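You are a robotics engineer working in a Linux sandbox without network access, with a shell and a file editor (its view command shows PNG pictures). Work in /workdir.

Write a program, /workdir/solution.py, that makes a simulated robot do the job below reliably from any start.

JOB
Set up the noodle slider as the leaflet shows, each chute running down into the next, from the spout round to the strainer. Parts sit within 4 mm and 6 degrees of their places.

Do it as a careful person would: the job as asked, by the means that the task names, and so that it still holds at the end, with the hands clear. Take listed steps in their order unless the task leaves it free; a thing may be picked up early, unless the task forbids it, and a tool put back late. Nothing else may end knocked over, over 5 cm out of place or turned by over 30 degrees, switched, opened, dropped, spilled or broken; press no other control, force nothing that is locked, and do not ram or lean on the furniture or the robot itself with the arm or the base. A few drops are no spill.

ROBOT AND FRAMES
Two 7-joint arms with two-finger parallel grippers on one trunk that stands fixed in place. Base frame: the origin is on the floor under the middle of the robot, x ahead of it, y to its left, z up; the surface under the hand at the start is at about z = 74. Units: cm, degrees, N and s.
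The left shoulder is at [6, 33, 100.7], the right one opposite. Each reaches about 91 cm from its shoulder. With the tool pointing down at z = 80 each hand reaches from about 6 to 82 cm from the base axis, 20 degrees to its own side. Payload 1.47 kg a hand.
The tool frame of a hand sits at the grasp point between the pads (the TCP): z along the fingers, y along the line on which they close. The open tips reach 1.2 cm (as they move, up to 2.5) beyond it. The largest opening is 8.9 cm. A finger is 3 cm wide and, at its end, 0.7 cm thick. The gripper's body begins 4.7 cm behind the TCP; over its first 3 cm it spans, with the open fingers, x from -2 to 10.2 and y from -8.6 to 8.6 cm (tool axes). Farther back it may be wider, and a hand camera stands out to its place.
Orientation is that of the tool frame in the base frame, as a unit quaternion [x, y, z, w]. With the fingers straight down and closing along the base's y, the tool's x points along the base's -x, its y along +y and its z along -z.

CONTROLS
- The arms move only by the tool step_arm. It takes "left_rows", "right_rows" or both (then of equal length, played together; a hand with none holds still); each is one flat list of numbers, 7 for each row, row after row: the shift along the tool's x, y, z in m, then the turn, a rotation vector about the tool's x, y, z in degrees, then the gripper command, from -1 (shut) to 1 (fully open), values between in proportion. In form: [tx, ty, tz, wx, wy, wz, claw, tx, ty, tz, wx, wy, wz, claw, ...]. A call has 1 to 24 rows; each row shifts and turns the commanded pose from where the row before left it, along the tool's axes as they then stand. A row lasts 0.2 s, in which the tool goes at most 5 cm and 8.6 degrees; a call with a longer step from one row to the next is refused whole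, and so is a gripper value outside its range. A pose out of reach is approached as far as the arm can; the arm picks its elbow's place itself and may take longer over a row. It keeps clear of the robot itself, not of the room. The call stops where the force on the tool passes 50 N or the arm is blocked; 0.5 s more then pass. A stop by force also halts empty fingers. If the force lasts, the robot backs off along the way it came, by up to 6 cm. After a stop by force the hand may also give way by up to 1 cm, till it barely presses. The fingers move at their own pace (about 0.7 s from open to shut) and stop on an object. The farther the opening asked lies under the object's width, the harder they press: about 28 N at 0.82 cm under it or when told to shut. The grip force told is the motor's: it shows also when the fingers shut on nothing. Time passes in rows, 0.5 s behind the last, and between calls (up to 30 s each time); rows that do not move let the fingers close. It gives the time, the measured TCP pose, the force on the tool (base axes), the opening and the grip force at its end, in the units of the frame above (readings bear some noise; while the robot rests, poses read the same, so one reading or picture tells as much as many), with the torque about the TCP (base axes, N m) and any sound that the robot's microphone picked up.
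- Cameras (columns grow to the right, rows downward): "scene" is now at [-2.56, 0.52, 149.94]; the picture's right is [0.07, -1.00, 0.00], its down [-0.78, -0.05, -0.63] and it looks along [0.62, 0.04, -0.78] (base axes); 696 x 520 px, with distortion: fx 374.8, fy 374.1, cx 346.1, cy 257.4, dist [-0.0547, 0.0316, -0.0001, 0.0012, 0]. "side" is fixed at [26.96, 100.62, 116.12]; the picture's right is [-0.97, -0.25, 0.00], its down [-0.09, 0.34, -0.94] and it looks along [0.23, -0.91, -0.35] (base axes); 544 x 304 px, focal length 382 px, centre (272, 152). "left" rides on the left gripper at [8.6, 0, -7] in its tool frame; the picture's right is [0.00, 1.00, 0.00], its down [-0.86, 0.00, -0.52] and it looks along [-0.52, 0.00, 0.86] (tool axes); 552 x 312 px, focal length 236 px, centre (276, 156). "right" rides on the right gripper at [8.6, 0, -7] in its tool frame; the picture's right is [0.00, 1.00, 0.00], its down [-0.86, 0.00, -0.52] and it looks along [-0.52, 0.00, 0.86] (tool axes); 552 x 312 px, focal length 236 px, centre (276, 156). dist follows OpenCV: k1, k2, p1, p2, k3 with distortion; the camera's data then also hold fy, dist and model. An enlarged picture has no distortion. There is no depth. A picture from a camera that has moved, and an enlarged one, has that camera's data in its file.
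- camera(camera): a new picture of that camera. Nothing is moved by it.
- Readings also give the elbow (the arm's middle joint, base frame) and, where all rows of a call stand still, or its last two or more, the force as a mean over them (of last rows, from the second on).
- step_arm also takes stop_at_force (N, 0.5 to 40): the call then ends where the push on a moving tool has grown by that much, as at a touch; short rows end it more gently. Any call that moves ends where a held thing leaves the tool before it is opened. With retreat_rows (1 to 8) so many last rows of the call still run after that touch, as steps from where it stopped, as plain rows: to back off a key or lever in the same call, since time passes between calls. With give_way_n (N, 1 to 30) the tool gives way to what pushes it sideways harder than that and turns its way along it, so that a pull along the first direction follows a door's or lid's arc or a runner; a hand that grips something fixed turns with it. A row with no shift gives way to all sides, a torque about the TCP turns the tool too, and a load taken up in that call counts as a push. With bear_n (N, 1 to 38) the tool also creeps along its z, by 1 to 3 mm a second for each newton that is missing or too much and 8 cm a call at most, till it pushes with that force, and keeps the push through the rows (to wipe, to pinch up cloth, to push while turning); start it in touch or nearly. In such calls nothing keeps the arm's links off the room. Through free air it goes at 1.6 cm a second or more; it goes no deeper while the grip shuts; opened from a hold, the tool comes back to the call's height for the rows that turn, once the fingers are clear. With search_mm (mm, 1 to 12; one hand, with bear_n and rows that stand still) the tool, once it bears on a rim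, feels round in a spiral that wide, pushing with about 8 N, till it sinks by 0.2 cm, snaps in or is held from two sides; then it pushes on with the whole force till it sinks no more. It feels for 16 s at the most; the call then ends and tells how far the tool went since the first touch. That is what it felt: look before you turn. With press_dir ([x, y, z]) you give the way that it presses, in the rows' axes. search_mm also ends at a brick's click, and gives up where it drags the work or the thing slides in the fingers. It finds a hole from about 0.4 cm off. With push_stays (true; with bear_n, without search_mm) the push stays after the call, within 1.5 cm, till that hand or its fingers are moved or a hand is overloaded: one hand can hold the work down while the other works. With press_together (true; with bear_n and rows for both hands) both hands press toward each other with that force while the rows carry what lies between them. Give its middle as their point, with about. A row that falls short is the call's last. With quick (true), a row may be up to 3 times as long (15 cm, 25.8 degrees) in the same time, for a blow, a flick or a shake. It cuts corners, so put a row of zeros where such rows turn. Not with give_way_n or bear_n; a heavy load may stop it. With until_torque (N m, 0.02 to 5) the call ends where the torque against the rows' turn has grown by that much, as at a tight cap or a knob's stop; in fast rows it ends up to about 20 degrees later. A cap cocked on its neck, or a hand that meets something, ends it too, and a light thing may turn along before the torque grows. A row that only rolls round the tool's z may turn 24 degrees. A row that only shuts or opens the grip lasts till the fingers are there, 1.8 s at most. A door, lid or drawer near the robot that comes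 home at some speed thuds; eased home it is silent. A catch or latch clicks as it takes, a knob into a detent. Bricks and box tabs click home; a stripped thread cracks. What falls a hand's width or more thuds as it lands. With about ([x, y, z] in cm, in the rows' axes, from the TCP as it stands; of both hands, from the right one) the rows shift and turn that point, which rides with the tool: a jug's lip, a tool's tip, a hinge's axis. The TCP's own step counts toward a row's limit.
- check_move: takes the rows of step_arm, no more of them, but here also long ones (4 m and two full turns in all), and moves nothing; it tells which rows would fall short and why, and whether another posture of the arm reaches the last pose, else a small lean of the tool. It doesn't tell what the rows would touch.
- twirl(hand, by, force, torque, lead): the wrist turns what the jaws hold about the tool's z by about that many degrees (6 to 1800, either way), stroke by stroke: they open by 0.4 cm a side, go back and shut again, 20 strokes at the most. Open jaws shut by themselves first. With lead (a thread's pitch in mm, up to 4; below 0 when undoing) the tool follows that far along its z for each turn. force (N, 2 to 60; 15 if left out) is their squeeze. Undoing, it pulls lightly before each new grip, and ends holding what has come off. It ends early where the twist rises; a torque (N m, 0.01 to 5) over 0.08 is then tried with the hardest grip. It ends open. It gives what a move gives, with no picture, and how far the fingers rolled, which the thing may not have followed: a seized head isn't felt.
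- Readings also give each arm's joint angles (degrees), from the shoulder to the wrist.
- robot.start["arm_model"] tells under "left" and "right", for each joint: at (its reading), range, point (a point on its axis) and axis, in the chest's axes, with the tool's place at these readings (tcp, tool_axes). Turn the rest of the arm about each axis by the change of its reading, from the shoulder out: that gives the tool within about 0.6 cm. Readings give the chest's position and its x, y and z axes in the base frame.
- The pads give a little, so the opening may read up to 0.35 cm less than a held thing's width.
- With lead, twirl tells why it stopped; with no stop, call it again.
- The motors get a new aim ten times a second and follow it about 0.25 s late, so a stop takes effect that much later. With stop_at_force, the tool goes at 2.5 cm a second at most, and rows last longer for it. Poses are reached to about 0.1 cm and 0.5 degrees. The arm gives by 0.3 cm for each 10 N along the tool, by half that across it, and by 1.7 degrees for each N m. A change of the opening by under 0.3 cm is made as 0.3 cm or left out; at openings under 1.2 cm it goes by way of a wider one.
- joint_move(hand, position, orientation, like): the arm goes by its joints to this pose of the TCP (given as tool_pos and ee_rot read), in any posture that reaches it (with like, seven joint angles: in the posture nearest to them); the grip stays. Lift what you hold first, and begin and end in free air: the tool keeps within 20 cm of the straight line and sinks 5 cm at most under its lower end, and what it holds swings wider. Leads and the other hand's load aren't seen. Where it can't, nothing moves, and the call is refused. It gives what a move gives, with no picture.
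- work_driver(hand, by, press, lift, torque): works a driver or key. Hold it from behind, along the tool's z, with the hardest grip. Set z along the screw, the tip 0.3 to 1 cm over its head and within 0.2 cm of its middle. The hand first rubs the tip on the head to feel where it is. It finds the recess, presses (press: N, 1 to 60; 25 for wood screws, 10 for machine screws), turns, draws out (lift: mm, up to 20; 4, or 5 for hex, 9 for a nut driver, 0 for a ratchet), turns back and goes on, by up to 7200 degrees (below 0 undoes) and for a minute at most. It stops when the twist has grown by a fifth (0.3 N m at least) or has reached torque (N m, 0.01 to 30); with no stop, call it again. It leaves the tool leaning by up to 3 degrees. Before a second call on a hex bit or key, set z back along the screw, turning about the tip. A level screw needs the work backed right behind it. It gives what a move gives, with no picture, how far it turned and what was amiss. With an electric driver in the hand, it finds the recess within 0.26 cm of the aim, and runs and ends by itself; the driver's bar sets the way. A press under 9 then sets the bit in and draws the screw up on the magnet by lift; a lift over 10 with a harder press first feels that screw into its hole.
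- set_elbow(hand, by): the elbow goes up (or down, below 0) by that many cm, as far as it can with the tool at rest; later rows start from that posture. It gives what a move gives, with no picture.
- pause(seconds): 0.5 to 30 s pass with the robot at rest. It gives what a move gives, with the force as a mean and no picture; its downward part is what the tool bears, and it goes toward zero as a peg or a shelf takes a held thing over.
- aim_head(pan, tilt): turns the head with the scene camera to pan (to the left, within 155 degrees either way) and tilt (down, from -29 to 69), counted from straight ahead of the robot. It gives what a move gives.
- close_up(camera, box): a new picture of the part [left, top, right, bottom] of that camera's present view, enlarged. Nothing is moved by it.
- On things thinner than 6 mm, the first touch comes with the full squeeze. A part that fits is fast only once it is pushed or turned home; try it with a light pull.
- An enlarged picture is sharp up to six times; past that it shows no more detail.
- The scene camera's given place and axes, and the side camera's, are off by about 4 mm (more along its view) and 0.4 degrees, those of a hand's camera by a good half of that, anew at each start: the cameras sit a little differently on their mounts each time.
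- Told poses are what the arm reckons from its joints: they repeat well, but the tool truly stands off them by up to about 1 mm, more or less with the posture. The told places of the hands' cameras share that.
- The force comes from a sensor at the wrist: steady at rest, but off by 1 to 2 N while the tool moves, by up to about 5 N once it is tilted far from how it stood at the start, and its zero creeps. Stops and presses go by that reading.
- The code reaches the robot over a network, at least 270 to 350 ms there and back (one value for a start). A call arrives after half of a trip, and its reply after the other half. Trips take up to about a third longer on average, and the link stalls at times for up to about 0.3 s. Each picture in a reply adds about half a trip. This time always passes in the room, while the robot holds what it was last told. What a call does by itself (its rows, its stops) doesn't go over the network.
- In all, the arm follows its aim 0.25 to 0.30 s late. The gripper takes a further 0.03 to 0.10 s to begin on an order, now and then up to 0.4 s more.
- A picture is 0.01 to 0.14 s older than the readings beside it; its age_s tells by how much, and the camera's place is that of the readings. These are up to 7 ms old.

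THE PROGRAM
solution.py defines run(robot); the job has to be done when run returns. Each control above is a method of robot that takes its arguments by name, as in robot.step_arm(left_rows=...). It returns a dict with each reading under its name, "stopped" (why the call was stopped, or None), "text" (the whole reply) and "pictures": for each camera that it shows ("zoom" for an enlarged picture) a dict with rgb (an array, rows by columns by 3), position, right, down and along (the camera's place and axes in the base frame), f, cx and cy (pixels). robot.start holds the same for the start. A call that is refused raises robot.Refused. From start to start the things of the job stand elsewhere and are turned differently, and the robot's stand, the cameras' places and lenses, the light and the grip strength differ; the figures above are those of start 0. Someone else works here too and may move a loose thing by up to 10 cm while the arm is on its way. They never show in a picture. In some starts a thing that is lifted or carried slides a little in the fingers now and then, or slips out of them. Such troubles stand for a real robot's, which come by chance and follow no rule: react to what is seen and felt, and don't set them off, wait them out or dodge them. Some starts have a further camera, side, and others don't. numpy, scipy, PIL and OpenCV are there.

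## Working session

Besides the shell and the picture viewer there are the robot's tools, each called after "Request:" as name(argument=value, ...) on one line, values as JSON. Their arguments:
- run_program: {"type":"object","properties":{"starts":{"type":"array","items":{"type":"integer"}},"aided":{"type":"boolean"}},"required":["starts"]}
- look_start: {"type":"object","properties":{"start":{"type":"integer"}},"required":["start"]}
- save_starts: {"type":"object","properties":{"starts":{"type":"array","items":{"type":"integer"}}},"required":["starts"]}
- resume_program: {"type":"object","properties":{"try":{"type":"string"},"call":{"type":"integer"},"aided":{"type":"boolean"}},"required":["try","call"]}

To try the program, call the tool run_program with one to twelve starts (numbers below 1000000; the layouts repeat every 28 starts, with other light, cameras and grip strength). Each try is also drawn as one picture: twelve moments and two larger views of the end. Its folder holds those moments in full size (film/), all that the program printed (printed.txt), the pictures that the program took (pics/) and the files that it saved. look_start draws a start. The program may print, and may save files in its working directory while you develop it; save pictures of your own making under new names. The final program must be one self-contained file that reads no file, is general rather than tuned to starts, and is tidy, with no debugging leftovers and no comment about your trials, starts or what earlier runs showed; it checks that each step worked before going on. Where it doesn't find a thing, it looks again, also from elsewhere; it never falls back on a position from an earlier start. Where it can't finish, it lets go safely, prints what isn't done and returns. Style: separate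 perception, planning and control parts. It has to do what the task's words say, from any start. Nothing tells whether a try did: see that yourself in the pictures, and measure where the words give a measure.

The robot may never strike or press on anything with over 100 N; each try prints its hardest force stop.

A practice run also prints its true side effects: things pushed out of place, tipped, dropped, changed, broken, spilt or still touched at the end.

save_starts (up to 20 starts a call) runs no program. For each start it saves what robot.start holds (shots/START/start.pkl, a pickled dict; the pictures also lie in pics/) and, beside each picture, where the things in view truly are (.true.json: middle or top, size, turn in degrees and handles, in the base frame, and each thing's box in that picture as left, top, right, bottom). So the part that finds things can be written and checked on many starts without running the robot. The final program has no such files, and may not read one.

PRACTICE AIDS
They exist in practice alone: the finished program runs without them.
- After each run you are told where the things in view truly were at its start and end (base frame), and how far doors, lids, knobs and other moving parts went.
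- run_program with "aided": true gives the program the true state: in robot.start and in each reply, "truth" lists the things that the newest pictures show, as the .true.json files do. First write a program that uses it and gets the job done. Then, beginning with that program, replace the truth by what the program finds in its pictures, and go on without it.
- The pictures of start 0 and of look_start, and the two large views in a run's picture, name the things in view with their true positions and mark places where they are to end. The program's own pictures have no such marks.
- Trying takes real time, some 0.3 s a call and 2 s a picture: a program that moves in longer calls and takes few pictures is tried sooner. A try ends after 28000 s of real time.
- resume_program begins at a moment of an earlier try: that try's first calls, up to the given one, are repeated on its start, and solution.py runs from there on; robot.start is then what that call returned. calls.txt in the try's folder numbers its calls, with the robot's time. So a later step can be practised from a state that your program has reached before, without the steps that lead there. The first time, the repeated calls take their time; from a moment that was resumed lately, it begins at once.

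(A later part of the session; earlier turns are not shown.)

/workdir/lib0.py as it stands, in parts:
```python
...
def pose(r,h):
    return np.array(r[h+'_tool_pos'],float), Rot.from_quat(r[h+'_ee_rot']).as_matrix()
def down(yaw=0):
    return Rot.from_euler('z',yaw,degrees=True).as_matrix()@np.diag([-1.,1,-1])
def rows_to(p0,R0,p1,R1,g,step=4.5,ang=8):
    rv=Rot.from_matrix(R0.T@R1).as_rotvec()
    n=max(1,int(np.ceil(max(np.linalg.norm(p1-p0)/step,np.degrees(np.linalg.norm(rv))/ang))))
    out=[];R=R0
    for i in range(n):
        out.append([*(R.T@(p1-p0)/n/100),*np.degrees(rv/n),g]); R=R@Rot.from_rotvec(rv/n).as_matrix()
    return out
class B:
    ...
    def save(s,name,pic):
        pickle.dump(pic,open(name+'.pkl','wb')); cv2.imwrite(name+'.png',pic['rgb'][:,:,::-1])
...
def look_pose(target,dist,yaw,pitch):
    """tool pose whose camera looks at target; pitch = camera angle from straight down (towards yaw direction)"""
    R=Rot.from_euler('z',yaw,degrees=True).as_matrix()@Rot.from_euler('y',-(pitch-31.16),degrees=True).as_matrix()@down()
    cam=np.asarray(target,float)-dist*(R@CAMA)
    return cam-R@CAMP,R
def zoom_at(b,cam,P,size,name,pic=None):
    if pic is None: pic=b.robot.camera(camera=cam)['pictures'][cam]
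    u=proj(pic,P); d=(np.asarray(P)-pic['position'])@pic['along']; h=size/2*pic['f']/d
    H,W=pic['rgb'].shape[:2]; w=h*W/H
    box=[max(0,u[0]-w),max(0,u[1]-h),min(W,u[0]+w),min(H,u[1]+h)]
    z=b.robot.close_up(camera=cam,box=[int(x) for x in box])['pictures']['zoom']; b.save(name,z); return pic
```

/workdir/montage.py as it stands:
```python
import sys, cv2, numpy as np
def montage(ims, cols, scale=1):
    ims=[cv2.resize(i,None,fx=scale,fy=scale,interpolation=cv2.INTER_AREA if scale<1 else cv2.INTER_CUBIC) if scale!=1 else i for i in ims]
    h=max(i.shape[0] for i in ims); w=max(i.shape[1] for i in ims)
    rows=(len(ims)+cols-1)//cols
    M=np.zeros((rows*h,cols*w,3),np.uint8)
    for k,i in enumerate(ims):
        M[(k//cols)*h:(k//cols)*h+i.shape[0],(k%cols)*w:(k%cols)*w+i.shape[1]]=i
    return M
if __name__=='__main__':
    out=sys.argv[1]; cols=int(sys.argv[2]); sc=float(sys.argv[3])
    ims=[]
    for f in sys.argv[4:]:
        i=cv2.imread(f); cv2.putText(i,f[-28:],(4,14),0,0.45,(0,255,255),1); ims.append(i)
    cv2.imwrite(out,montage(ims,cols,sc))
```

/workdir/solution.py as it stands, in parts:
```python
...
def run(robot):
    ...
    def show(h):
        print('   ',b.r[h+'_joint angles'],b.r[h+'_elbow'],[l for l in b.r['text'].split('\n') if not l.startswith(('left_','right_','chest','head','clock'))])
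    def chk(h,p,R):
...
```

View /workdir/tmp/m2.png

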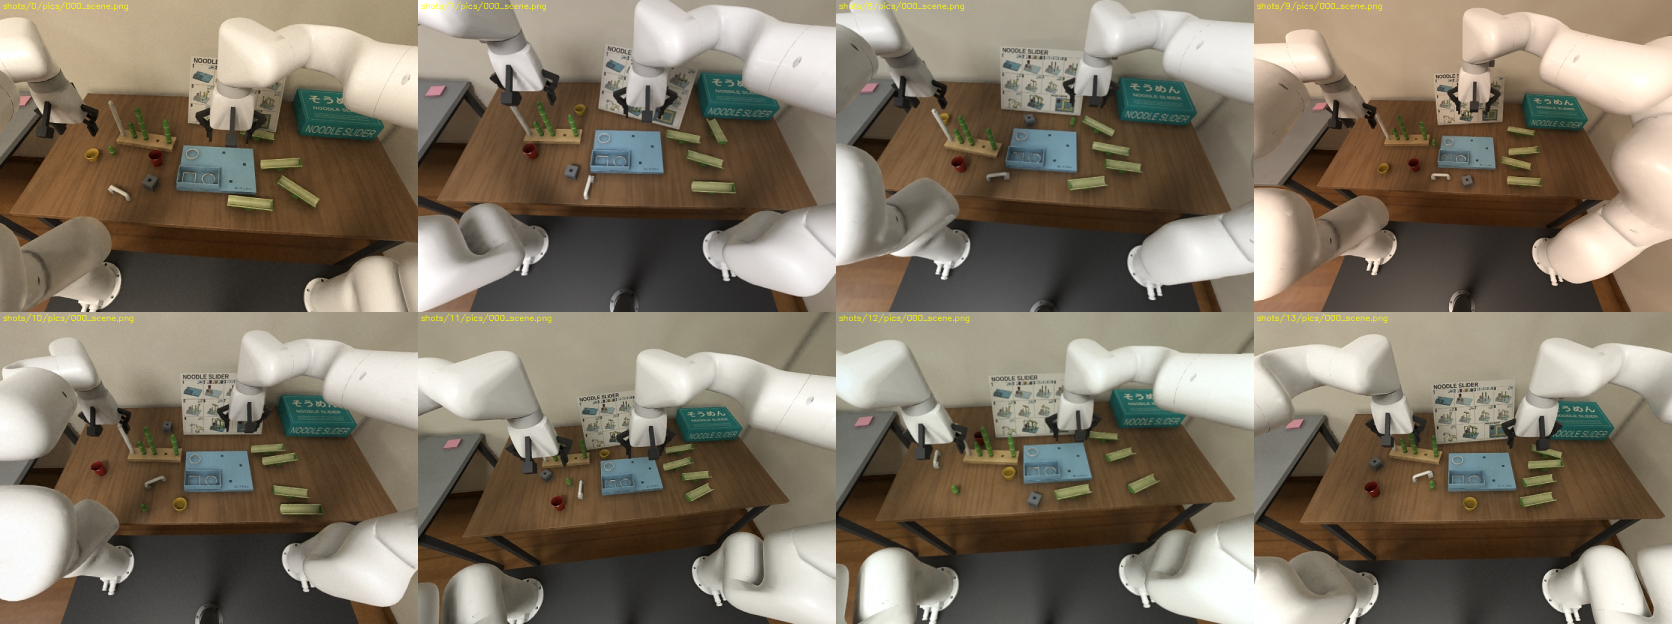

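```bash
cd /workdir; cat > lib1.py <<'EOF'
import numpy as np, cv2, pickle
from scipy.spatial.transform import Rotation as Rot
from lib0 import *
def rot(axis,deg): return Rot.from_rotvec(np.radians(deg)*np.asarray(axis,float)).as_matrix()
EX,EY,EZ=np.eye(3)
SH={'left':np.array([6,33,100.7]),'right':np.array([6,-33,100.7])}
def ik(h,p,R):
    z=R[:,2]; F=p-24.68*z-SH[h]; a=F*[1,1,0]; a=a/np.linalg.norm(a)
    L1,L2=np.hypot(5.25,29.3),np.hypot(7.75,34.25); o1,o2=np.arctan2(5.25,29.3),np.arctan2(-7.75,34.25)
    for _ in range(12):
        u=(a@z)*z-a; u/=np.linalg.norm(u); W=F+7.6*u
        r=np.hypot(*W[:2]); d=np.linalg.norm(W); az=np.arctan2(W[1],W[0])
        bend=np.arccos(np.clip((d*d-L1*L1-L2*L2)/(2*L1*L2),-1,1))
        t1=np.arctan2(r,W[2])-np.arctan2(L2*np.sin(bend),L1+L2*np.cos(bend))
        q2=t1-o1; q24=t1+bend-o2
        a=np.array([np.sin(q24)*np.cos(az),np.sin(q24)*np.sin(az),np.cos(q24)])
    M=(rot(EZ,np.degrees(az))@rot(EY,np.degrees(q24))).T@R@np.diag([-1,-1,1])
    q5=np.arctan2(M[1,2],M[0,2]); q6=np.arccos(M[2,2]); q7=np.arctan2(M[2,1],-M[2,0])
    s=-1 if h=='left' else 1
    return np.degrees([s*az,q2,0,q24-q2,s*q5,q6,s*q7]),L1+L2-d
class B1(B):
    def jump(s,h,p,R):
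        q,m=ik(h,np.array(p,float),R)
        s.r=s.robot.joint_move(hand=h,position=[float(x) for x in p],orientation=[float(x) for x in Rot.from_matrix(R).as_quat()],like=[float(x) for x in q])
        s.rep(h,p,R,'J')
    def rep(s,h,p,R,t):
        print(t,h,s.r['clock'],np.round(np.array(s.r[h+'_tool_pos'])-p,2),np.round(ik(h,np.array(p,float),R)[0]).astype(int),np.round(s.r[h+'_joint angles']).astype(int),s.r['stopped'])
    def go(s,h,p,R,g=1,**kw):
        rows=rows_to(*pose(s.r,h),np.array(p,float),R,g)
        for i in range(0,len(rows),24):
            s.r=s.robot.step_arm(**{h+'_rows':[float(x) for r in rows[i:i+24] for x in r]},**kw)
        s.rep(h,p,R,'S')
EOF
(cat lib0.py; grep -v "from lib0" lib1.py) > solution.py; cat >> solution.py <<'EOF'
def run(robot):
    b=B1(robot)
    def grip(h,g):
        b.r=robot.step_arm(**{h+'_rows':[0,0,0,0,0,0,g]*3}); print('grip',b.r[h+'_grip_width'],b.r[h+'_grasp_force'])
    def inspect(name,h,p,yaw,g0,views,size,dz):
        o='left' if h=='right' else 'right'; s=1 if h=='left' else -1
        p=np.array(p,float)
        b.jump(o,[40,-s*30,108],down(s*60 if False else -s*110))
        b.jump(h,[p[0],p[1],108],down(yaw)); b.go(h,p+[0,0,4],down(yaw),g0); b.go(h,p,down(yaw),g0); grip(h,-1)
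        b.go(h,[p[0],p[1],112],down(yaw),-1)
        b.save(name+'_inhand',robot.camera(camera=h)['pictures'][h])
        C=np.array([45,s*10,108.])
        for i,(vy,tilt) in enumerate(views):
            R=Rot.from_euler('x',-s*tilt,degrees=True).as_matrix()@down(vy)
            b.go(h,C,R,-1); 
            T=C+R@[0,0,dz]
            if i==0: b.jump(o,*look_pose(C+[0,0,-dz],26,s*90,85))
            b.r=robot.pause(seconds=0.5)
            pic=zoom_at(b,o,T,size,f'{name}_{i}')
            pickle.dump(robot.camera(camera=h)['pictures'][h],open(f'{name}_{i}_own.pkl','wb'))
        b.jump(o,[40,-s*30,108],down(-s*110))
        b.go(h,[p[0],p[1],112],down(yaw),-1); b.go(h,p+[0,0,3],down(yaw),-1);b.go(h,p+[0,0,2],down(yaw),-1); b.go(h,p,down(yaw),-1,stop_at_force=8); grip(h,g0); b.go(h,[p[0],p[1],108],down(yaw),g0)
    inspect('spout','left',[36.3,35.9,78.6],-113,0,[(180,0),(240,0),(180,60)],8,2.5)
    inspect('chute','right',[40.3,-30,79.3],-123,0.6,[(180,0),(270,0),(180,60)],11,2.5)
    inspect('p0','left',[55.2,44.8,80.4],195,0,[(180,0),(270,0)],7,3.5)
    inspect('p1','left',[64.3,37.5,85.6],172,0,[(180,0),(270,0)],12,6)
EOF
```

```text
(no output)
```

Request:
run_program(starts=[0])

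```text
start 0: the program ran to its end; ended at 188 s after 110 calls; force stops 0; side effects: none; picture: runs/007_start0/film.png
truly, at the start (base frame, cm): shortest pillar middle [55.2, 44.8, 76.8], turned -165.0 degrees; noodle chute middle [34.5, -12.0, 76.4], turned 83.0 degrees; short pillar middle [64.3, 37.5, 79.7], turned -98.0 degrees; noodle chute middle [40.3, -30.0, 76.4], turned -123.0 degrees; tall pillar middle [62.2, 21.5, 82.0], turned -98.0 degrees; noodle chute middle [52.7, -25.5, 76.4], turned 93.0 degrees; tallest pillar middle [63.6, 32.2, 84.2], turned -98.0 degrees; noodle chute middle [68.7, -17.2, 76.4], turned -95.0 degrees; water pump middle [41.1, 25.1, 76.0], turned -110.0 degrees; noodle strainer middle [52.9, 52.9, 75.6], turned -105.0 degrees; dipping cup middle [52.3, 25.0, 76.8], turned 96.0 degrees; riser pipe middle [65.0, 42.9, 85.0], turned -98.0 degrees; water spout middle [36.3, 35.9, 76.1], turned -113.0 degrees; slider base middle [50.3, 0.0, 76.6], turned -90.0 degrees; pillar holder middle [63.6, 32.2, 75.0], turned -98.0 degrees
truly, at the end (base frame, cm): shortest pillar middle [55.2, 44.9, 76.8], turned -165.0 degrees; noodle chute middle [34.5, -12.0, 76.4], turned 83.0 degrees; short pillar middle [64.4, 37.8, 79.7], turned -99.0 degrees; noodle chute middle [40.4, -29.9, 76.4], turned -123.0 degrees; tall pillar middle [62.3, 21.8, 82.0], turned -97.0 degrees; noodle chute middle [52.7, -25.5, 76.4], turned 93.0 degrees; tallest pillar middle [63.3, 31.0, 84.5], turned -97.0 degrees; noodle chute middle [68.7, -17.2, 76.4], turned -95.0 degrees; water pump middle [41.1, 25.1, 76.0], turned -110.0 degrees; noodle strainer middle [52.9, 52.9, 75.6], turned -105.0 degrees; dipping cup middle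 [52.3, 25.0, 76.8], turned 96.0 degrees; riser pipe middle [66.1, 44.2, 85.0], turned -97.0 degrees; water spout middle [36.3, 35.9, 76.1], turned -113.0 degrees; pillar holder middle [63.7, 32.5, 75.0], turned -97.0 degrees
0  84   0  90   2] [-12   7  -1  84   0  90   2] None
S left 115.4 [-0.09  0.1   0.19] [ 31  -5   0 104   0  81  31] [  8  -6  21 104   2  81  29] None
J right 119.2 [-0.01 -0.03 -0.04] [ 15 -14   0 125  59  66  81] [ 12 -14   2 125  59  66  80] None
S left 125.1 [0.02 0.05 0.12] [ 31  -5   0 104   0  81 121] [  5  -5  24 104   2  82 119] None
J right 131.6 [-0.03 -0.01  0.01] [  5 -27   0 124   0  83 -65] [  7 -27  -1 124  -1  83 -64] None
S left 135.2 [ 0.02 -0.12 -0.04] [-13   7   0  84   0  90   2] [-12   7  -2  83   0  90   2] None
S left 137.5 [ 0.08 -0.06 -0.03] [-13  17   0 119   0  44   2] [-12  17  -2 119   1  44   1] None
S left 138.6 [ 0.05 -0.07  0.  ] [-13  18   0 119   0  43   2] [-12  18  -2 119   1  43   1] None
S left 141.0 [0.03 0.14 0.03] [-13  20   0 120   0  40   2] [-12  20  -2 120   1  40   1] None
grip 4.44 0.0
S left 144.8 [-0.05  0.07  0.  ] [-13   6   0  92   0  83   2] [-11   5  -2  92   0  83   1] None
J right 145.8 [-0.02 -0.02 -0.01] [  5 -27   0 124   0  83 -65] [  7 -27  -1 124  -1  83 -64] None
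J left 147.3 [0.08 0.   0.07] [ -4  24   0  67   0  89 -12] [ -6  24   3  67  -1  89 -12] None
S left 149.1 [-0.08  0.07  0.03] [ -4  26   0  95   0  60 -12] [ -4  25   0  95   0  60 -13] None
S left 150.2 [-0.03 -0.27  0.  ] [ -4  28   0  97   0  54 -12] [ -3  28  -1  97  -1  55 -11] None
grip 2.21 28.0
S left 154.8 [ 0.08  0.01 -0.1 ] [ -4  27   0  55   0  98 -12] [ -4  27   0  55   0  98 -12] None
S left 157.8 [-0.08 -0.06  0.13] [ 31  -5   0 104   0  81  31] [ 15  -5  15 104   2  81  29] None
J right 161.6 [ 0.03 -0.04 -0.01] [ 16 -13   0 128  60  63  77] [ 13 -13   3 128  61  64  77] None
S left 167.4 [-0.03  0.02  0.05] [ 31  -5   0 104   0  81 121] [ 11  -6  18 104   2  81 119] None
J right 173.8 [-0.02 -0.02  0.04] [  5 -27   0 124   0  83 -65] [  7 -27  -2 124  -1  83 -64] None
S left 177.3 [-0.08  0.07  0.  ] [ -4  27   0  55   0  98 -12] [ -8  27   6  55  -3  98 -11] None
S left 180.1 [ 0.04 -0.07  0.11] [ -4  26   0  95   0  58 -12] [ -9  26   5  95  -2  58 -11] None
S left 181.1 [0.03 0.04 0.  ] [ -4  27   0  96   0  57 -12] [ -9  27   5  96  -3  57 -11] None
S left 182.8 [ 0.09 -0.03  1.18] [ -4  28   0  97   0  54 -12] [ -9  28   5  96  -3  56 -11] stopped in row 1 (left hand): the force on the tool changed by as much as was asked; the commanded pose now lies on the row's line, as far along as the tool got
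grip 4.44 0.0
S left 187.4 [-0.07 -0.03  0.02] [ -4  24   0  67   0  89 -12] [ -8  23   5  68  -2  89 -11] None
```

```bash
cd /workdir/runs/007_start0; head -36 printed.txt | cut -c1-120 | awk 'NR%2==0'; python3 ../../montage.py ../../tmp/m2.png 3 1.15 spout_{0,1,2}.png chute_{0,1,2}.png p0_{0,1}.png p1_1.png spout_inhand.png chute_inhand.png p1_inhand.png
```

```text
J left 5.4 [ 0.    0.01 -0.06] [ -5 -34   0 129   0  85  62] [ -6 -34   1 129   0  85  61] None
S left 8.5 [-0.06  0.04  0.01] [ -5  -9   0 162   0  27  62] [ -7  -9   2 163   0  26  61] None
S left 12.7 [-0.03  0.13 -0.04] [ -5 -32   0 121   0  91  62] [ -6 -32   0 121   0  91  61] None
J right 20.5 [-0.03 -0.01  0.03] [ 15 -14   0 124  58  66  82] [ 13 -14   2 124  59  67  82] None
S left 32.2 [-0.05 -0.05  0.07] [  5 -14   0 130  64  73 -20] [ 23 -16 -15 131  61  69 -18] None
S left 41.6 [0.08 0.   0.02] [ -5 -32   0 121   0  91  62] [-10 -32   3 121   2  91  60] None
S left 44.9 [-0.03  0.03  0.02] [ -5 -13   0 162   0  32  62] [-11 -14   6 162   2  32  60] None
grip 4.44 0.1
J left 53.8 [ 0.   -0.06 -0.05] [  5 -27   0 124   0  83 -65] [  6 -26  -1 124   0  83 -64] None
S right 57.1 [-0.05  0.    0.06] [  5 -10   0 153   0  37 -52] [  4 -11   1 153   0  38 -52] None
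grip 4.21 27.5
S right 65.4 [ 0.02  0.07 -0.11] [ 31  -5   0 104   0  81  31] [  6  -6  24 104   2  80  29] None
S right 75.1 [ 0.   -0.02  0.06] [ 31  -5   0 104   0  81 -59] [ 10  -5  20 104   2  81 -61] None
J left 87.9 [ 0.04  0.01 -0.01] [  5 -27   0 124   0  83 -65] [  6 -26  -1 124   0  83 -64] None
S right 93.1 [-0.04  0.1  -0.08] [  5  -9   0 153   0  35 -52] [ -3  -9   8 154   2  35 -53] None
S right 95.8 [0.01 0.07 0.02] [  5  -3   0 155   0  29 -52] [ -3  -3   8 155   1  29 -52] None
S right 99.8 [ 0.1   0.04 -0.01] [  5 -26   0 123   0  83 -52] [ -3 -26   7 123   3  83 -55] None
J left 103.4 [ 0.03  0.08 -0.03] [-13   6   0  92   0  83   2] [-8  6 -6 92  1 83  1] None
```

View /workdir/tmp/m2.png

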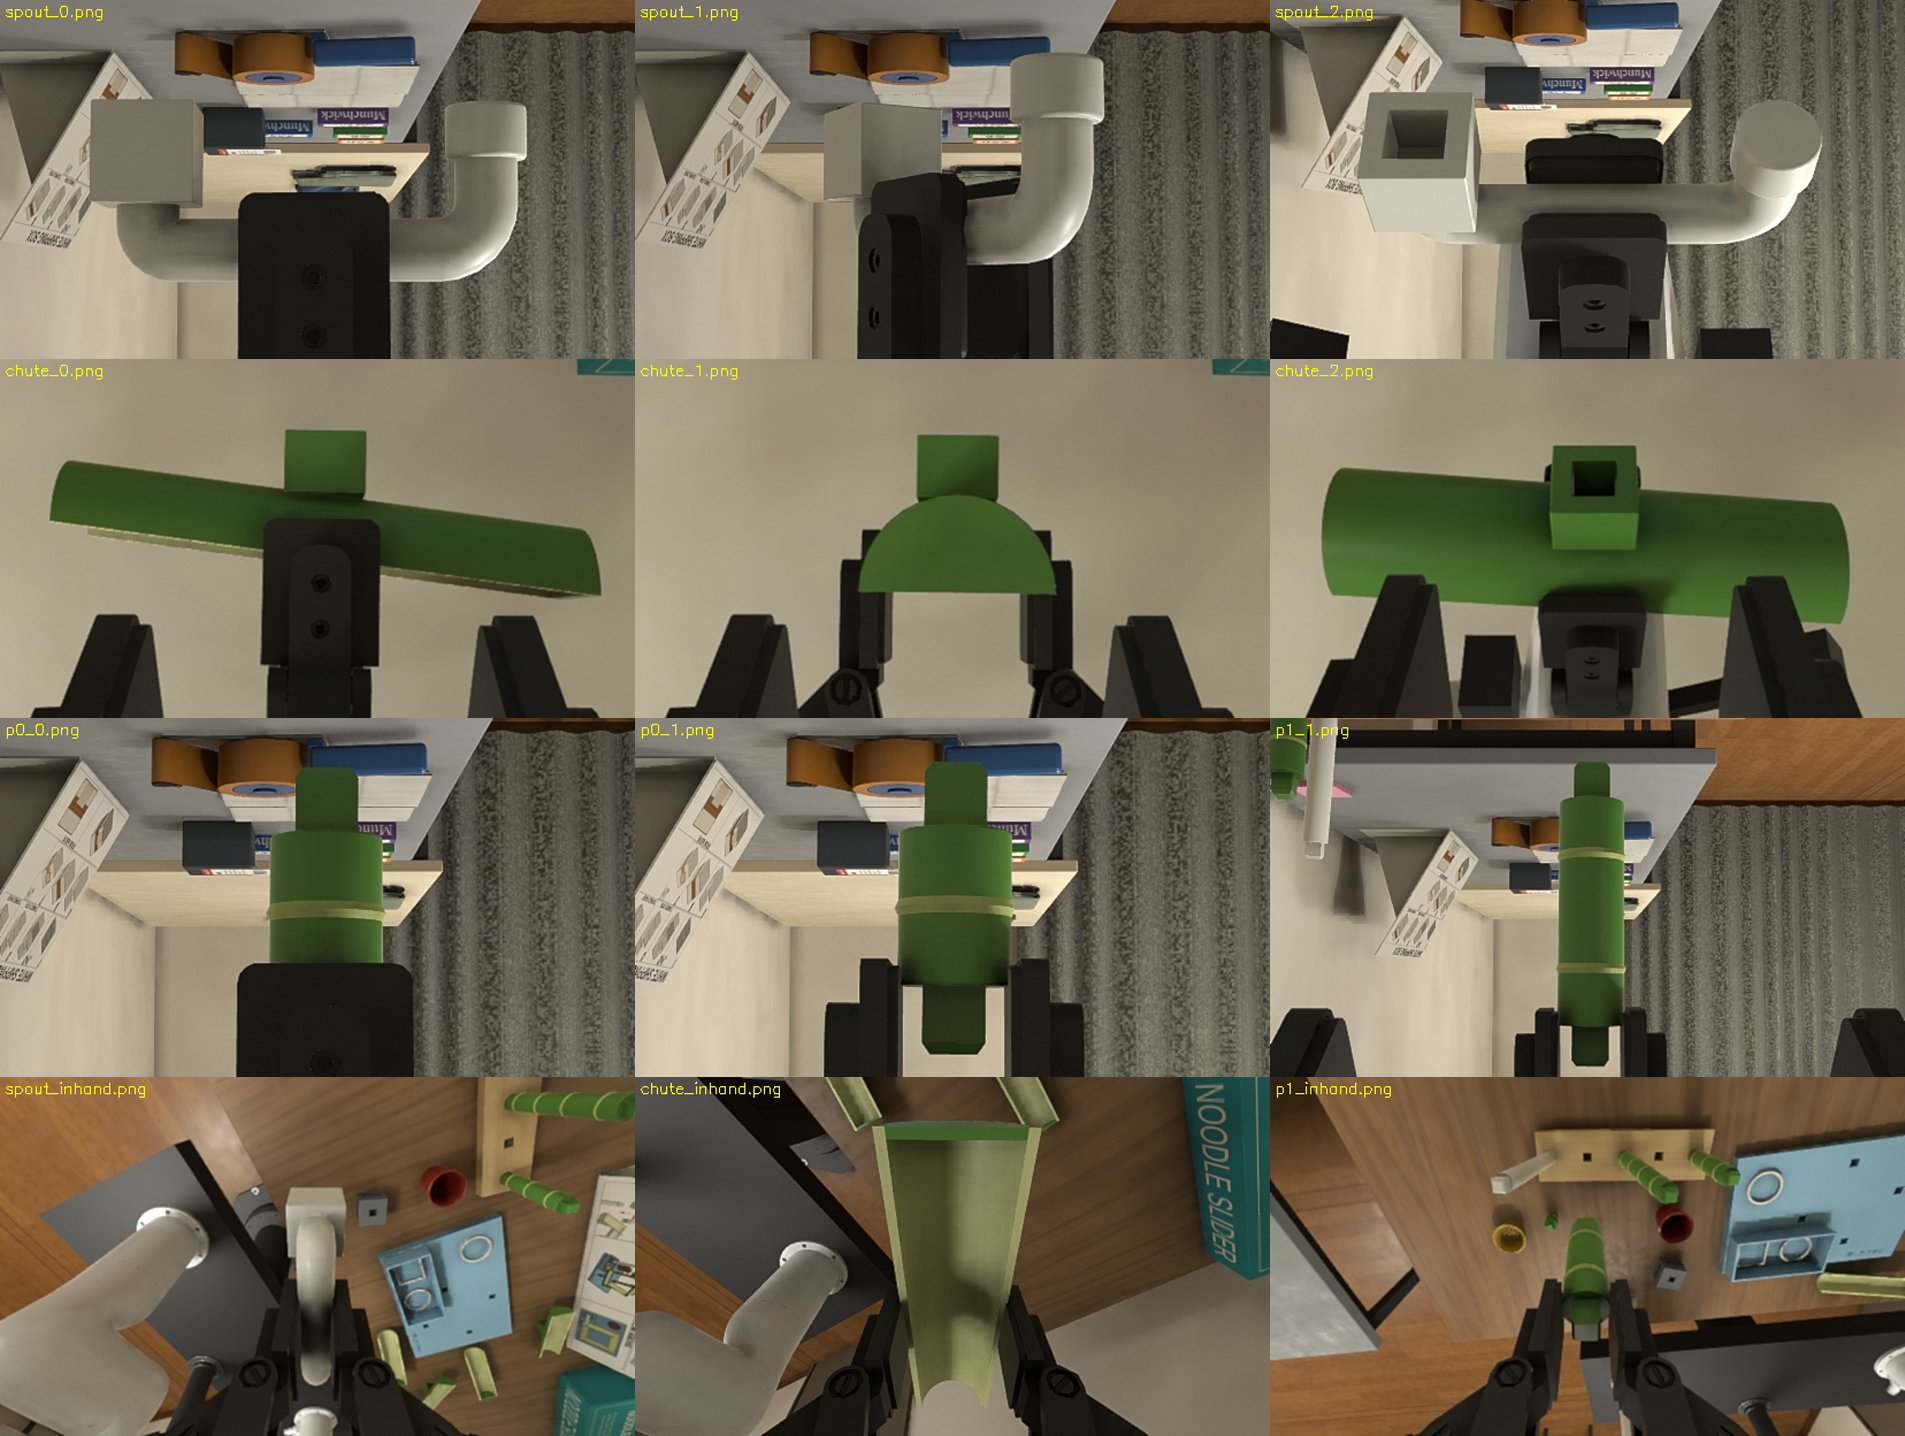

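```bash
mkdir -p /workdir/src; cd /workdir; cat > src/00_head.py <<'EOF'
"""Sets up the noodle slider as its leaflet shows.

Sections: geometry, part models, perception, planning, control, the job.
Lengths are in cm, angles in degrees, poses are 4 x 4 matrices in the base frame.
"""
import itertools
from dataclasses import dataclass, field

import cv2
import numpy as np
from scipy.ndimage import gaussian_filter1d
from scipy.spatial.transform import Rotation

EOF
cat > src/10_geometry.py <<'EOF'

# ------------------------------------------------------------------ geometry

X, Y, Z = np.eye(3)


def unit(v):
    v = np.asarray(v, float)
    return v / np.maximum(np.linalg.norm(v, axis=-1, keepdims=True), 1e-12)


def make_pose(position=(0, 0, 0), rotation=None):
    pose = np.eye(4)
    pose[:3, 3] = position
    if rotation is not None:
        pose[:3, :3] = rotation
    return pose


def shift(x=0.0, y=0.0, z=0.0):
    return make_pose((x, y, z))


def turn(axis, degrees=1.0):
    """The pose that turns by the rotation vector axis * degrees."""
    return make_pose(rotation=cv2.Rodrigues(np.radians(degrees) * np.asarray(axis, float))[0])


def invert(pose):
    return make_pose(-pose[:3, :3].T @ pose[:3, 3], pose[:3, :3].T)


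def apply(pose, points):
    return np.asarray(points, float) @ pose[:3, :3].T + pose[:3, 3]


def rotation_vector(pose):
    return np.degrees(Rotation.from_matrix(pose[:3, :3]).as_rotvec())


def angle_between(a, b):
    cosine = (np.sum(a[:3, :3] * b[:3, :3]) - 1) / 2
    return np.degrees(np.arccos(np.clip(cosine, -1, 1)))


def distance_between(a, b):
    return np.linalg.norm(a[:3, 3] - b[:3, 3])


def heading(vector):
    return np.degrees(np.arctan2(vector[1], vector[0]))


def tilt_of(pose):
    return np.degrees(np.arccos(np.clip(pose[2, 2], -1, 1)))


def wrap(degrees, period=360.0):
    return (degrees + period / 2) % period - period / 2


def nudged(pose, change, pivot=(0, 0, 0)):
    """The pose shifted by change[:3] and turned by change[3:] about its own point pivot."""
    centre = apply(pose, pivot)
    return shift(*(centre + change[:3])) @ turn(change[3:]) @ shift(*-centre) @ pose


class Shape:
    """A triangle mesh with a colour on each face, made of closed pieces."""

    def __init__(self, pieces):
        corners, faces, colours, self.hulls = [], [], [], []
        for piece_corners, piece_faces, piece_colours in pieces:
            faces.append(piece_faces + sum(map(len, corners)))
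            corners.append(piece_corners)
            colours += piece_colours
            self.hulls.append(piece_corners)
        self.corners, self.faces = np.vstack(corners), np.vstack(faces)
        self.colours = np.array(colours)
        a, b, c = self.corners[self.faces].transpose(1, 0, 2)
        self.normals = unit(np.cross(b - a, c - a))
        self.offsets = np.sum(self.normals * a, axis=1)
        self.low, self.high = self.corners.min(0), self.corners.max(0)
        self.centre = (self.low + self.high) / 2
        self.radius = np.linalg.norm(self.corners - self.centre, axis=1).max()
        self._find_edges()

    def _find_edges(self):
        owner = {(f[i], f[(i + 1) % 3]): k for k, f in enumerate(self.faces.tolist()) for i in range(3)}
        table = np.array([(a, b, k, owner[b, a]) for (a, b), k in owner.items() if a < b])
        bend = np.sum(self.normals[table[:, 2]] * self.normals[table[:, 3]], axis=1)
        painted = self.colours[table[:, 2]] != self.colours[table[:, 3]]
        keep = (bend < 0.9995) | painted
        self.edges, self.edge_faces = table[keep, :2], table[keep, 2:]
        self.creases = ((bend < 0.75) | painted)[keep]


def loft(rings, colours, closed=False):
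    """A piece through a row of convex outlines; colours go by band and by side of the outline."""
    rings = np.asarray(rings, float)
    count, sides = rings.shape[:2]
    bands = count if closed else count - 1
    paint = np.broadcast_to(colours, (bands, sides))
    faces, face_colours = [], []
    for k, i in itertools.product(range(bands), range(sides)):
        here, there, j = k * sides, (k + 1) % count * sides, (i + 1) % sides
        faces += [(here + i, here + j, there + j), (here + i, there + j, there + i)]
        face_colours += [paint[k, i]] * 2
    if not closed:
        last = (count - 1) * sides
        for i in range(1, sides - 1):
            faces += [(0, i + 1, i), (last, last + i, last + i + 1)]
            face_colours += [paint[0, 0], paint[-1, 0]]
    corners, faces = rings.reshape(-1, 3), np.array(faces)
    if np.linalg.det(corners[faces]).sum() < 0:
        faces = faces[:, ::-1]
    return corners, faces, face_colours


def circle(radius, z, sides=24):
    angles = np.arange(sides) * 2 * np.pi / sides
    return np.column_stack([radius * np.cos(angles), radius * np.sin(angles), np.full(sides, z)])


def rectangle(half_x, half_y, z):
    return np.array([[half_x, half_y, z], [-half_x, half_y, z], [-half_x, -half_y, z], [half_x, -half_y, z]])


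def lathe(profile, colours, closed=False):
    return loft([circle(r, z) for r, z in profile], np.reshape(colours, (-1, 1)), closed)


def squared(profile, colours, closed=False):
    return loft([rectangle(h, h, z) for h, z in profile], np.reshape(colours, (-1, 1)), closed)


def block(low, high, colour):
    (x0, y0, z0), (x1, y1, z1) = low, high
    return loft([[(x1, y1, z), (x0, y1, z), (x0, y0, z), (x1, y0, z)] for z in (z0, z1)], colour)


def moved(piece, pose):
    return apply(pose, piece[0]), piece[1], piece[2]

EOF
cat > dev_models.py <<'EOF'
exec(open('src/00_head.py').read()+open('src/10_geometry.py').read())
WOOD,BLUE,GREEN,PALE,RED,YELLOW,GREY,WHITE,DARK,BEECH,TEAL=range(11)
def rod(L,r,col,n,P):
    h,l,c,cl=P['peg'],P['pegl'],P['ch'],P['chl']
    body=L-2*l; prof=[(r,l)]; cols=[]
    for i in range(n):
        z=l+(i+.5)*body/n
        prof+=[(r,z-P['rh']),(P['rr'],z),(r,z+P['rh'])]; cols+=[col,PALE,PALE]
    prof.append((r,L-l)); cols.append(col)
    return Shape([lathe(prof,cols),squared([(h-c,0),(h,cl),(h,l)],col),squared([(h,L-l),(h,L-cl),(h-c,L)],col)])
PP=dict(peg=.6,pegl=1.3,ch=.15,chl=.25,rh=.15,rr=1.16,r=1.1,rr2=.95)
def pillar(n): return lambda P: rod(5.6+4.5*n,P['r'],GREEN,n+1,P)
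def riser(P): return rod(20.6,P['rr2'],WHITE,0,P)
CP=dict(b=1.1,bh=1.75,hole=.625,x0=-7.6,x1=7.6,ro=2.1,ri=1.8,slope=7.5,zc=3.8,wall=.3)
def chute(P):
    T=shift(z=P['zc'])@turn(Y,P['slope'])
    ang=np.linspace(0,np.pi,15)
    rings=[[(x,r*np.cos(a),-r*np.sin(a)) for x,r in ((P['x0'],P['ri']),(P['x1'],P['ri']),(P['x1'],P['ro']),(P['x0'],P['ro']))] for a in ang]
    wall=[[(x,P['ri']*np.cos(a),-P['ri']*np.sin(a)) for a in ang] for x in (P['x0'],P['x0']+P['wall'])]
    return Shape([moved(loft(rings,[PALE,PALE,GREEN,GREEN]),T),moved(loft(wall,GREEN),T),squared([(P['hole'],1.4),(P['hole'],0),(P['b'],0),(P['b'],P['bh'])],GREEN)])
SP=dict(b=1.1,bh=2.0,hole=.625,r=.65,span=7.7,top=3.45,bend=1.0,nr=.8,nh=1.1,n0=0.0)
def spout(P):
    s,t,b=P['span'],P['top'],P['bend']
    fr=[shift(z=P['bh'])]+[shift(b,0,t-b)@turn(Y,a)@shift(-b) for a in np.linspace(0,90,6)]+[shift(s-b,0,t-b)@turn(Y,a)@shift(-b) for a in np.linspace(90,180,6)]+[shift(s,0,P['nh'])@turn(Y,180)]
    return Shape([loft([apply(f,circle(P['r'],0,16)) for f in fr],WHITE),moved(lathe([(P['nr'],P['n0']),(P['nr'],P['nh'])],WHITE),shift(s)),squared([(P['hole'],1.4),(P['hole'],0),(P['b'],0),(P['b'],P['bh'])],WHITE)])
UP=dict(r0=2.15,r1=2.75,h=5.5,t=.22,fl=.3)
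def cup(P,col=RED): return Shape([lathe([(P['r0'],0),(P['r1'],P['h']),(P['r1']-P['t'],P['h']),(P['r0']-P['t'],P['fl'])],col)])
TP=dict(r0=2.15,r1=2.75,h=3.2,t=.22,fl=.3)
def strainer(P): return cup(P,YELLOW)
MP=dict(b=2.2,h=4.0,hole=.625)
def pump(P): return Shape([squared([(P['b'],0),(P['b'],P['h']),(P['hole'],P['h']),(P['hole'],P['h']-1.4)],GREY)])
BP=dict(hx=15,hy=10.65,top=2.0,cx=4.05,cy=.7,side=7.0,off=1.5,hole=.625,tx0=-14.7,tx1=.95,ty0=-10.35,ty1=-2.4,tw=.3,th=5.2,
  cupx=-10.6,cupy=5.8,strx=-2.95,stry=-6.3,pumx=-10.65,pumy=-6.3,ri=2.3,ro=2.65,rh=2.6,fi=2.25,fo=2.55,fh=2.6)
def base(P):
    t=P['top']; pcs=[block((-P['hx'],-P['hy'],0),(P['hx'],P['hy'],t),BLUE)]
    for k in range(4):
        c=apply(shift(P['cx'],P['cy'])@turn(Z,90*k),(P['off'],-P['side'],0))
        pcs.append(moved(squared([(P['hole'],t),(P['hole'],t+.003)],DARK),shift(*c)))
    c=shift((P['tx0']+P['tx1'])/2,(P['ty0']+P['ty1'])/2); a,b=(P['tx1']-P['tx0'])/2,(P['ty1']-P['ty0'])/2; w=P['tw']
    pcs.append(moved(loft([rectangle(a,b,t),rectangle(a,b,P['th']),rectangle(a-w,b-w,P['th']),rectangle(a-w,b-w,t)],BLUE,True),c))
    ring=lathe([(P['ro'],t),(P['ro'],P['rh']),(P['ri'],P['rh']),(P['ri'],t)],WHITE,True)
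    pcs+=[moved(ring,shift(P['cupx'],P['cupy'])),moved(ring,shift(P['strx'],P['stry']))]
    pcs.append(moved(squared([(P['fo'],t),(P['fo'],P['fh']),(P['fi'],P['fh']),(P['fi'],t)],WHITE,True),shift(P['pumx'],P['pumy'])))
    return Shape(pcs)
EOF
cat > dev_fit.py <<'EOF'
from dev_models import *
import pickle
from scipy.optimize import least_squares
from montage import montage
def load(f): return pickle.load(open(f,'rb'))
def campose(p): 
    R=np.column_stack([p['right'],p['down'],p['along']]); u,_,v=np.linalg.svd(R); return make_pose(p['position'],u@v)
OFF=0.5
def prj(p,Q): return np.stack([p['cx']-OFF+p['f']*Q[...,0]/Q[...,2],p['cy']-OFF+p['f']*Q[...,1]/Q[...,2]],-1)
def samples(p,S,T,step=5):
    eye=invert(T)[:3,3]; front=S.normals@eye>S.offsets; f=front[S.edge_faces]
    ids=np.nonzero((f[:,0]!=f[:,1])|(S.creases&f.any(1)))[0]
    Q=apply(T,S.corners); u=prj(p,Q)[S.edges[ids]]; ln=np.linalg.norm(u[:,1]-u[:,0],axis=1); cum=np.r_[0,np.cumsum(ln)]
    s=np.arange(step/2,cum[-1],step); k=np.searchsorted(cum,s)-1; t=(s-cum[k])/ln[k]; e=ids[k]
    Pt=Q[S.edges[e,0]]*(1-t[:,None])+Q[S.edges[e,1]]*t[:,None]
    tri=Q[S.faces[front]]; ok=np.abs(np.linalg.det(tri))>1e-7; inv=np.linalg.inv(tri[ok].transpose(0,2,1))
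    co=(Pt@inv.reshape(-1,3).T).reshape(len(Pt),-1,3); hid=((co.min(2)>=0)&(co.sum(2)>1.002)).any(1)
    d=unit(u[k,1]-u[k,0]); n=np.c_[-d[:,1],d[:,0]]; uv=prj(p,Pt); H,W=p['rgb'].shape[:2]
    g=~hid&(uv[:,0]>4)&(uv[:,1]>4)&(uv[:,0]<W-5)&(uv[:,1]<H-5)
    return e[g],t[g],uv[g],n[g]
def search(p,uv,n,R):
    im=p['rgb'].astype(np.float32); ts=np.arange(-R-2,R+2.01,.25); prof=0
    for a in (-1.5,0,1.5):
        g=(uv[:,None]+ts[None,:,None]*n[:,None]+a*np.c_[n[:,1],-n[:,0]][:,None]).astype(np.float32)
        prof=prof+cv2.remap(im,g[...,0],g[...,1],cv2.INTER_CUBIC,borderMode=cv2.BORDER_REPLICATE)/3
    gr=np.linalg.norm(gaussian_filter1d(prof,3,axis=1,order=1),axis=2)*4
    w=np.sqrt(gr)*np.exp(-ts**2/(2*(R*.6)**2)); pk=(gr>=np.roll(gr,1,1))&(gr>np.roll(gr,-1,1))&(np.abs(ts)<=R)&(gr>2.5)
    k=np.argmax(w*pk,1); i=np.arange(len(k)); ok=pk[i,k]; k=np.clip(k,1,len(ts)-2)
    a,b,c=gr[i,k-1],gr[i,k],gr[i,k+1]; return ts[k]+.125*(a-c)/np.minimum(a-2*b+c,-1e-6),ok
def fitshape(items,P0,fixed=(),out='tmp/m1.png',sched=(12,8,5,3,2,2),sig=(.5,.5,.3,1,1,1),scale=1.1,cols=3):
    """items: (pic, builder, world pose)"""
    keys=[k for k in P0 if k not in fixed]; x=np.r_[[P0[k] for k in keys],np.zeros(6*len(items))]; x0=x.copy(); n=len(keys)
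    def state(x):
        P={**P0,**dict(zip(keys,x[:n]))}; cache={}
        return [(cache.setdefault(b,None) or cache.__setitem__(b,b(P)) or cache[b],invert(campose(p))@nudged(T,x[n+6*i:n+6*i+6])) for i,(p,b,T) in enumerate(items)]
    for it,R in enumerate(sched):
        obs=[]
        for (p,b,_),(S,T) in zip(items,state(x)):
            e,t,uv,nn=samples(p,S,T); d,ok=search(p,uv,nn,R); obs.append((S.edges[e[ok]],t[ok,None],(uv+d[:,None]*nn)[ok],nn[ok]))
        def res(x):
            r=[]
            for (p,b,_),(S,T),(e,t,uv,nn) in zip(items,state(x),obs):
                r.append(np.sum((prj(p,apply(T,S.corners[e[:,0]]*(1-t)+S.corners[e[:,1]]*t))-uv)*nn,1))
            return np.concatenate(r)
        w=np.r_[np.full(n,100. if it<2 else 3.),np.tile(.5/np.array(sig),len(items))]
        r=res(x); J=np.array([(res(x+1e-4*d)-r)/1e-4 for d in np.eye(len(x))]).T; dx=np.zeros(len(x))
        for _ in range(15):
            W=1/(1+((r+J@dx)/(R/5))**2); Hh=J.T@(J*W[:,None])+np.diag(w**2); dx=-np.linalg.solve(Hh,J.T@(W*r)+w**2*(x-x0))
        x+=dx
    print({k:round(float(v),3) for k,v in zip(keys,x)},'med',np.median(np.abs(r+J@dx)).round(2)); 
    print(x[n:].reshape(-1,6).round(2).tolist())
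    ims=[]
    for (p,b,_),(S,T) in zip(items,state(x)):
        im=cv2.resize(np.ascontiguousarray(p['rgb'][:,:,::-1]),None,fx=scale,fy=scale,interpolation=cv2.INTER_CUBIC)
        for u in samples(p,S,T)[2]: cv2.circle(im,tuple(np.round(((u+.5)*scale-.5)*8).astype(int).tolist()),5,(255,0,255),-1,cv2.LINE_AA,3)
        ims.append(im)
    cv2.imwrite(out,montage(ims,cols)); return ims
MOUNT=make_pose((8.6,0,-7),np.column_stack([Y,[-.8557,0,-.5174],[-.5174,0,.8557]]))
EOF
cat > t1.py <<'EOF'
from dev_fit import *
D='runs/007_start0/'
def held(name,i,grasp,obj): return campose(load(D+f'{name}_{i}_own.pkl'))@invert(MOUNT)@invert(grasp)@obj
DOWN=turn(Y,180)
ims=[]
g=shift(40.3,-30,79.3)@turn(Z,-123)@DOWN; o=shift(40.3,-30,74)@turn(Z,-123)
it=[(load(D+f'chute_{i}.pkl'),chute,held('chute',i,g,o)) for i in range(3)]+[(load(D+'chute_inhand.pkl'),chute,campose(load(D+'chute_inhand.pkl'))@invert(MOUNT)@invert(g)@o)]+[(load(f'runs/003_start0/chute_{k}.pkl'),chute,o) for k in ('top','side')]
ims+=fitshape(it,CP,fixed=('ro',))
g=shift(36.3,35.9,78.6)@turn(Z,-113)@DOWN; o=shift(36.3,35.9,74)@turn(Z,-113)@shift(-3.7)
it=[(load(D+f'spout_{i}.pkl'),spout,held('spout',i,g,o)) for i in range(3)]+[(load(D+'spout_inhand.pkl'),spout,campose(load(D+'spout_inhand.pkl'))@invert(MOUNT)@invert(g)@o)]+[(load(f'runs/003_start0/spout_{k}.pkl'),spout,o) for k in ('top','side')]
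ims+=fitshape(it,SP,fixed=('span',),sched=(20,12,8,5,3,2,2))
cv2.imwrite('tmp/m1.png',montage(ims,3))
EOF
time python3 t1.py
```

```text
{'b': 1.191, 'bh': 1.839, 'hole': 0.628, 'x0': -7.681, 'x1': 7.871, 'ri': 1.79, 'slope': 7.218, 'zc': 3.811, 'wall': 0.31} med 0.11
[[0.28, 1.45, -0.04, 3.05, 0.11, 0.69], [0.14, 0.23, -0.26, -0.05, -0.54, 0.01], [0.2, 0.0, -0.36, -1.14, 0.35, -0.44], [-0.02, 0.02, 0.18, 0.49, 1.21, -0.35], [0.01, -0.09, 0.3, -0.51, 0.1, 0.46], [-0.16, -0.04, 0.23, -0.25, -0.03, 0.31]]
{'b': 1.125, 'bh': 2.236, 'hole': 0.637, 'r': 0.727, 'top': 3.295, 'bend': 1.072, 'nr': 0.929, 'nh': 1.238, 'n0': 0.042} med 0.22
[[0.02, 0.49, 0.1, -0.01, -0.07, -0.46], [-0.03, 0.61, 0.09, 0.19, -0.03, -0.19], [0.0, 0.46, 0.16, -0.09, -0.12, -0.29], [0.02, 0.19, -0.22, 0.11, -0.24, 0.03], [-0.12, 0.19, -0.49, 0.81, -0.28, -0.37], [0.25, 0.05, -0.53, 0.02, -0.95, -0.13]]
real	0m4.551s
user	0m5.155s
sys	0m0.297s
```

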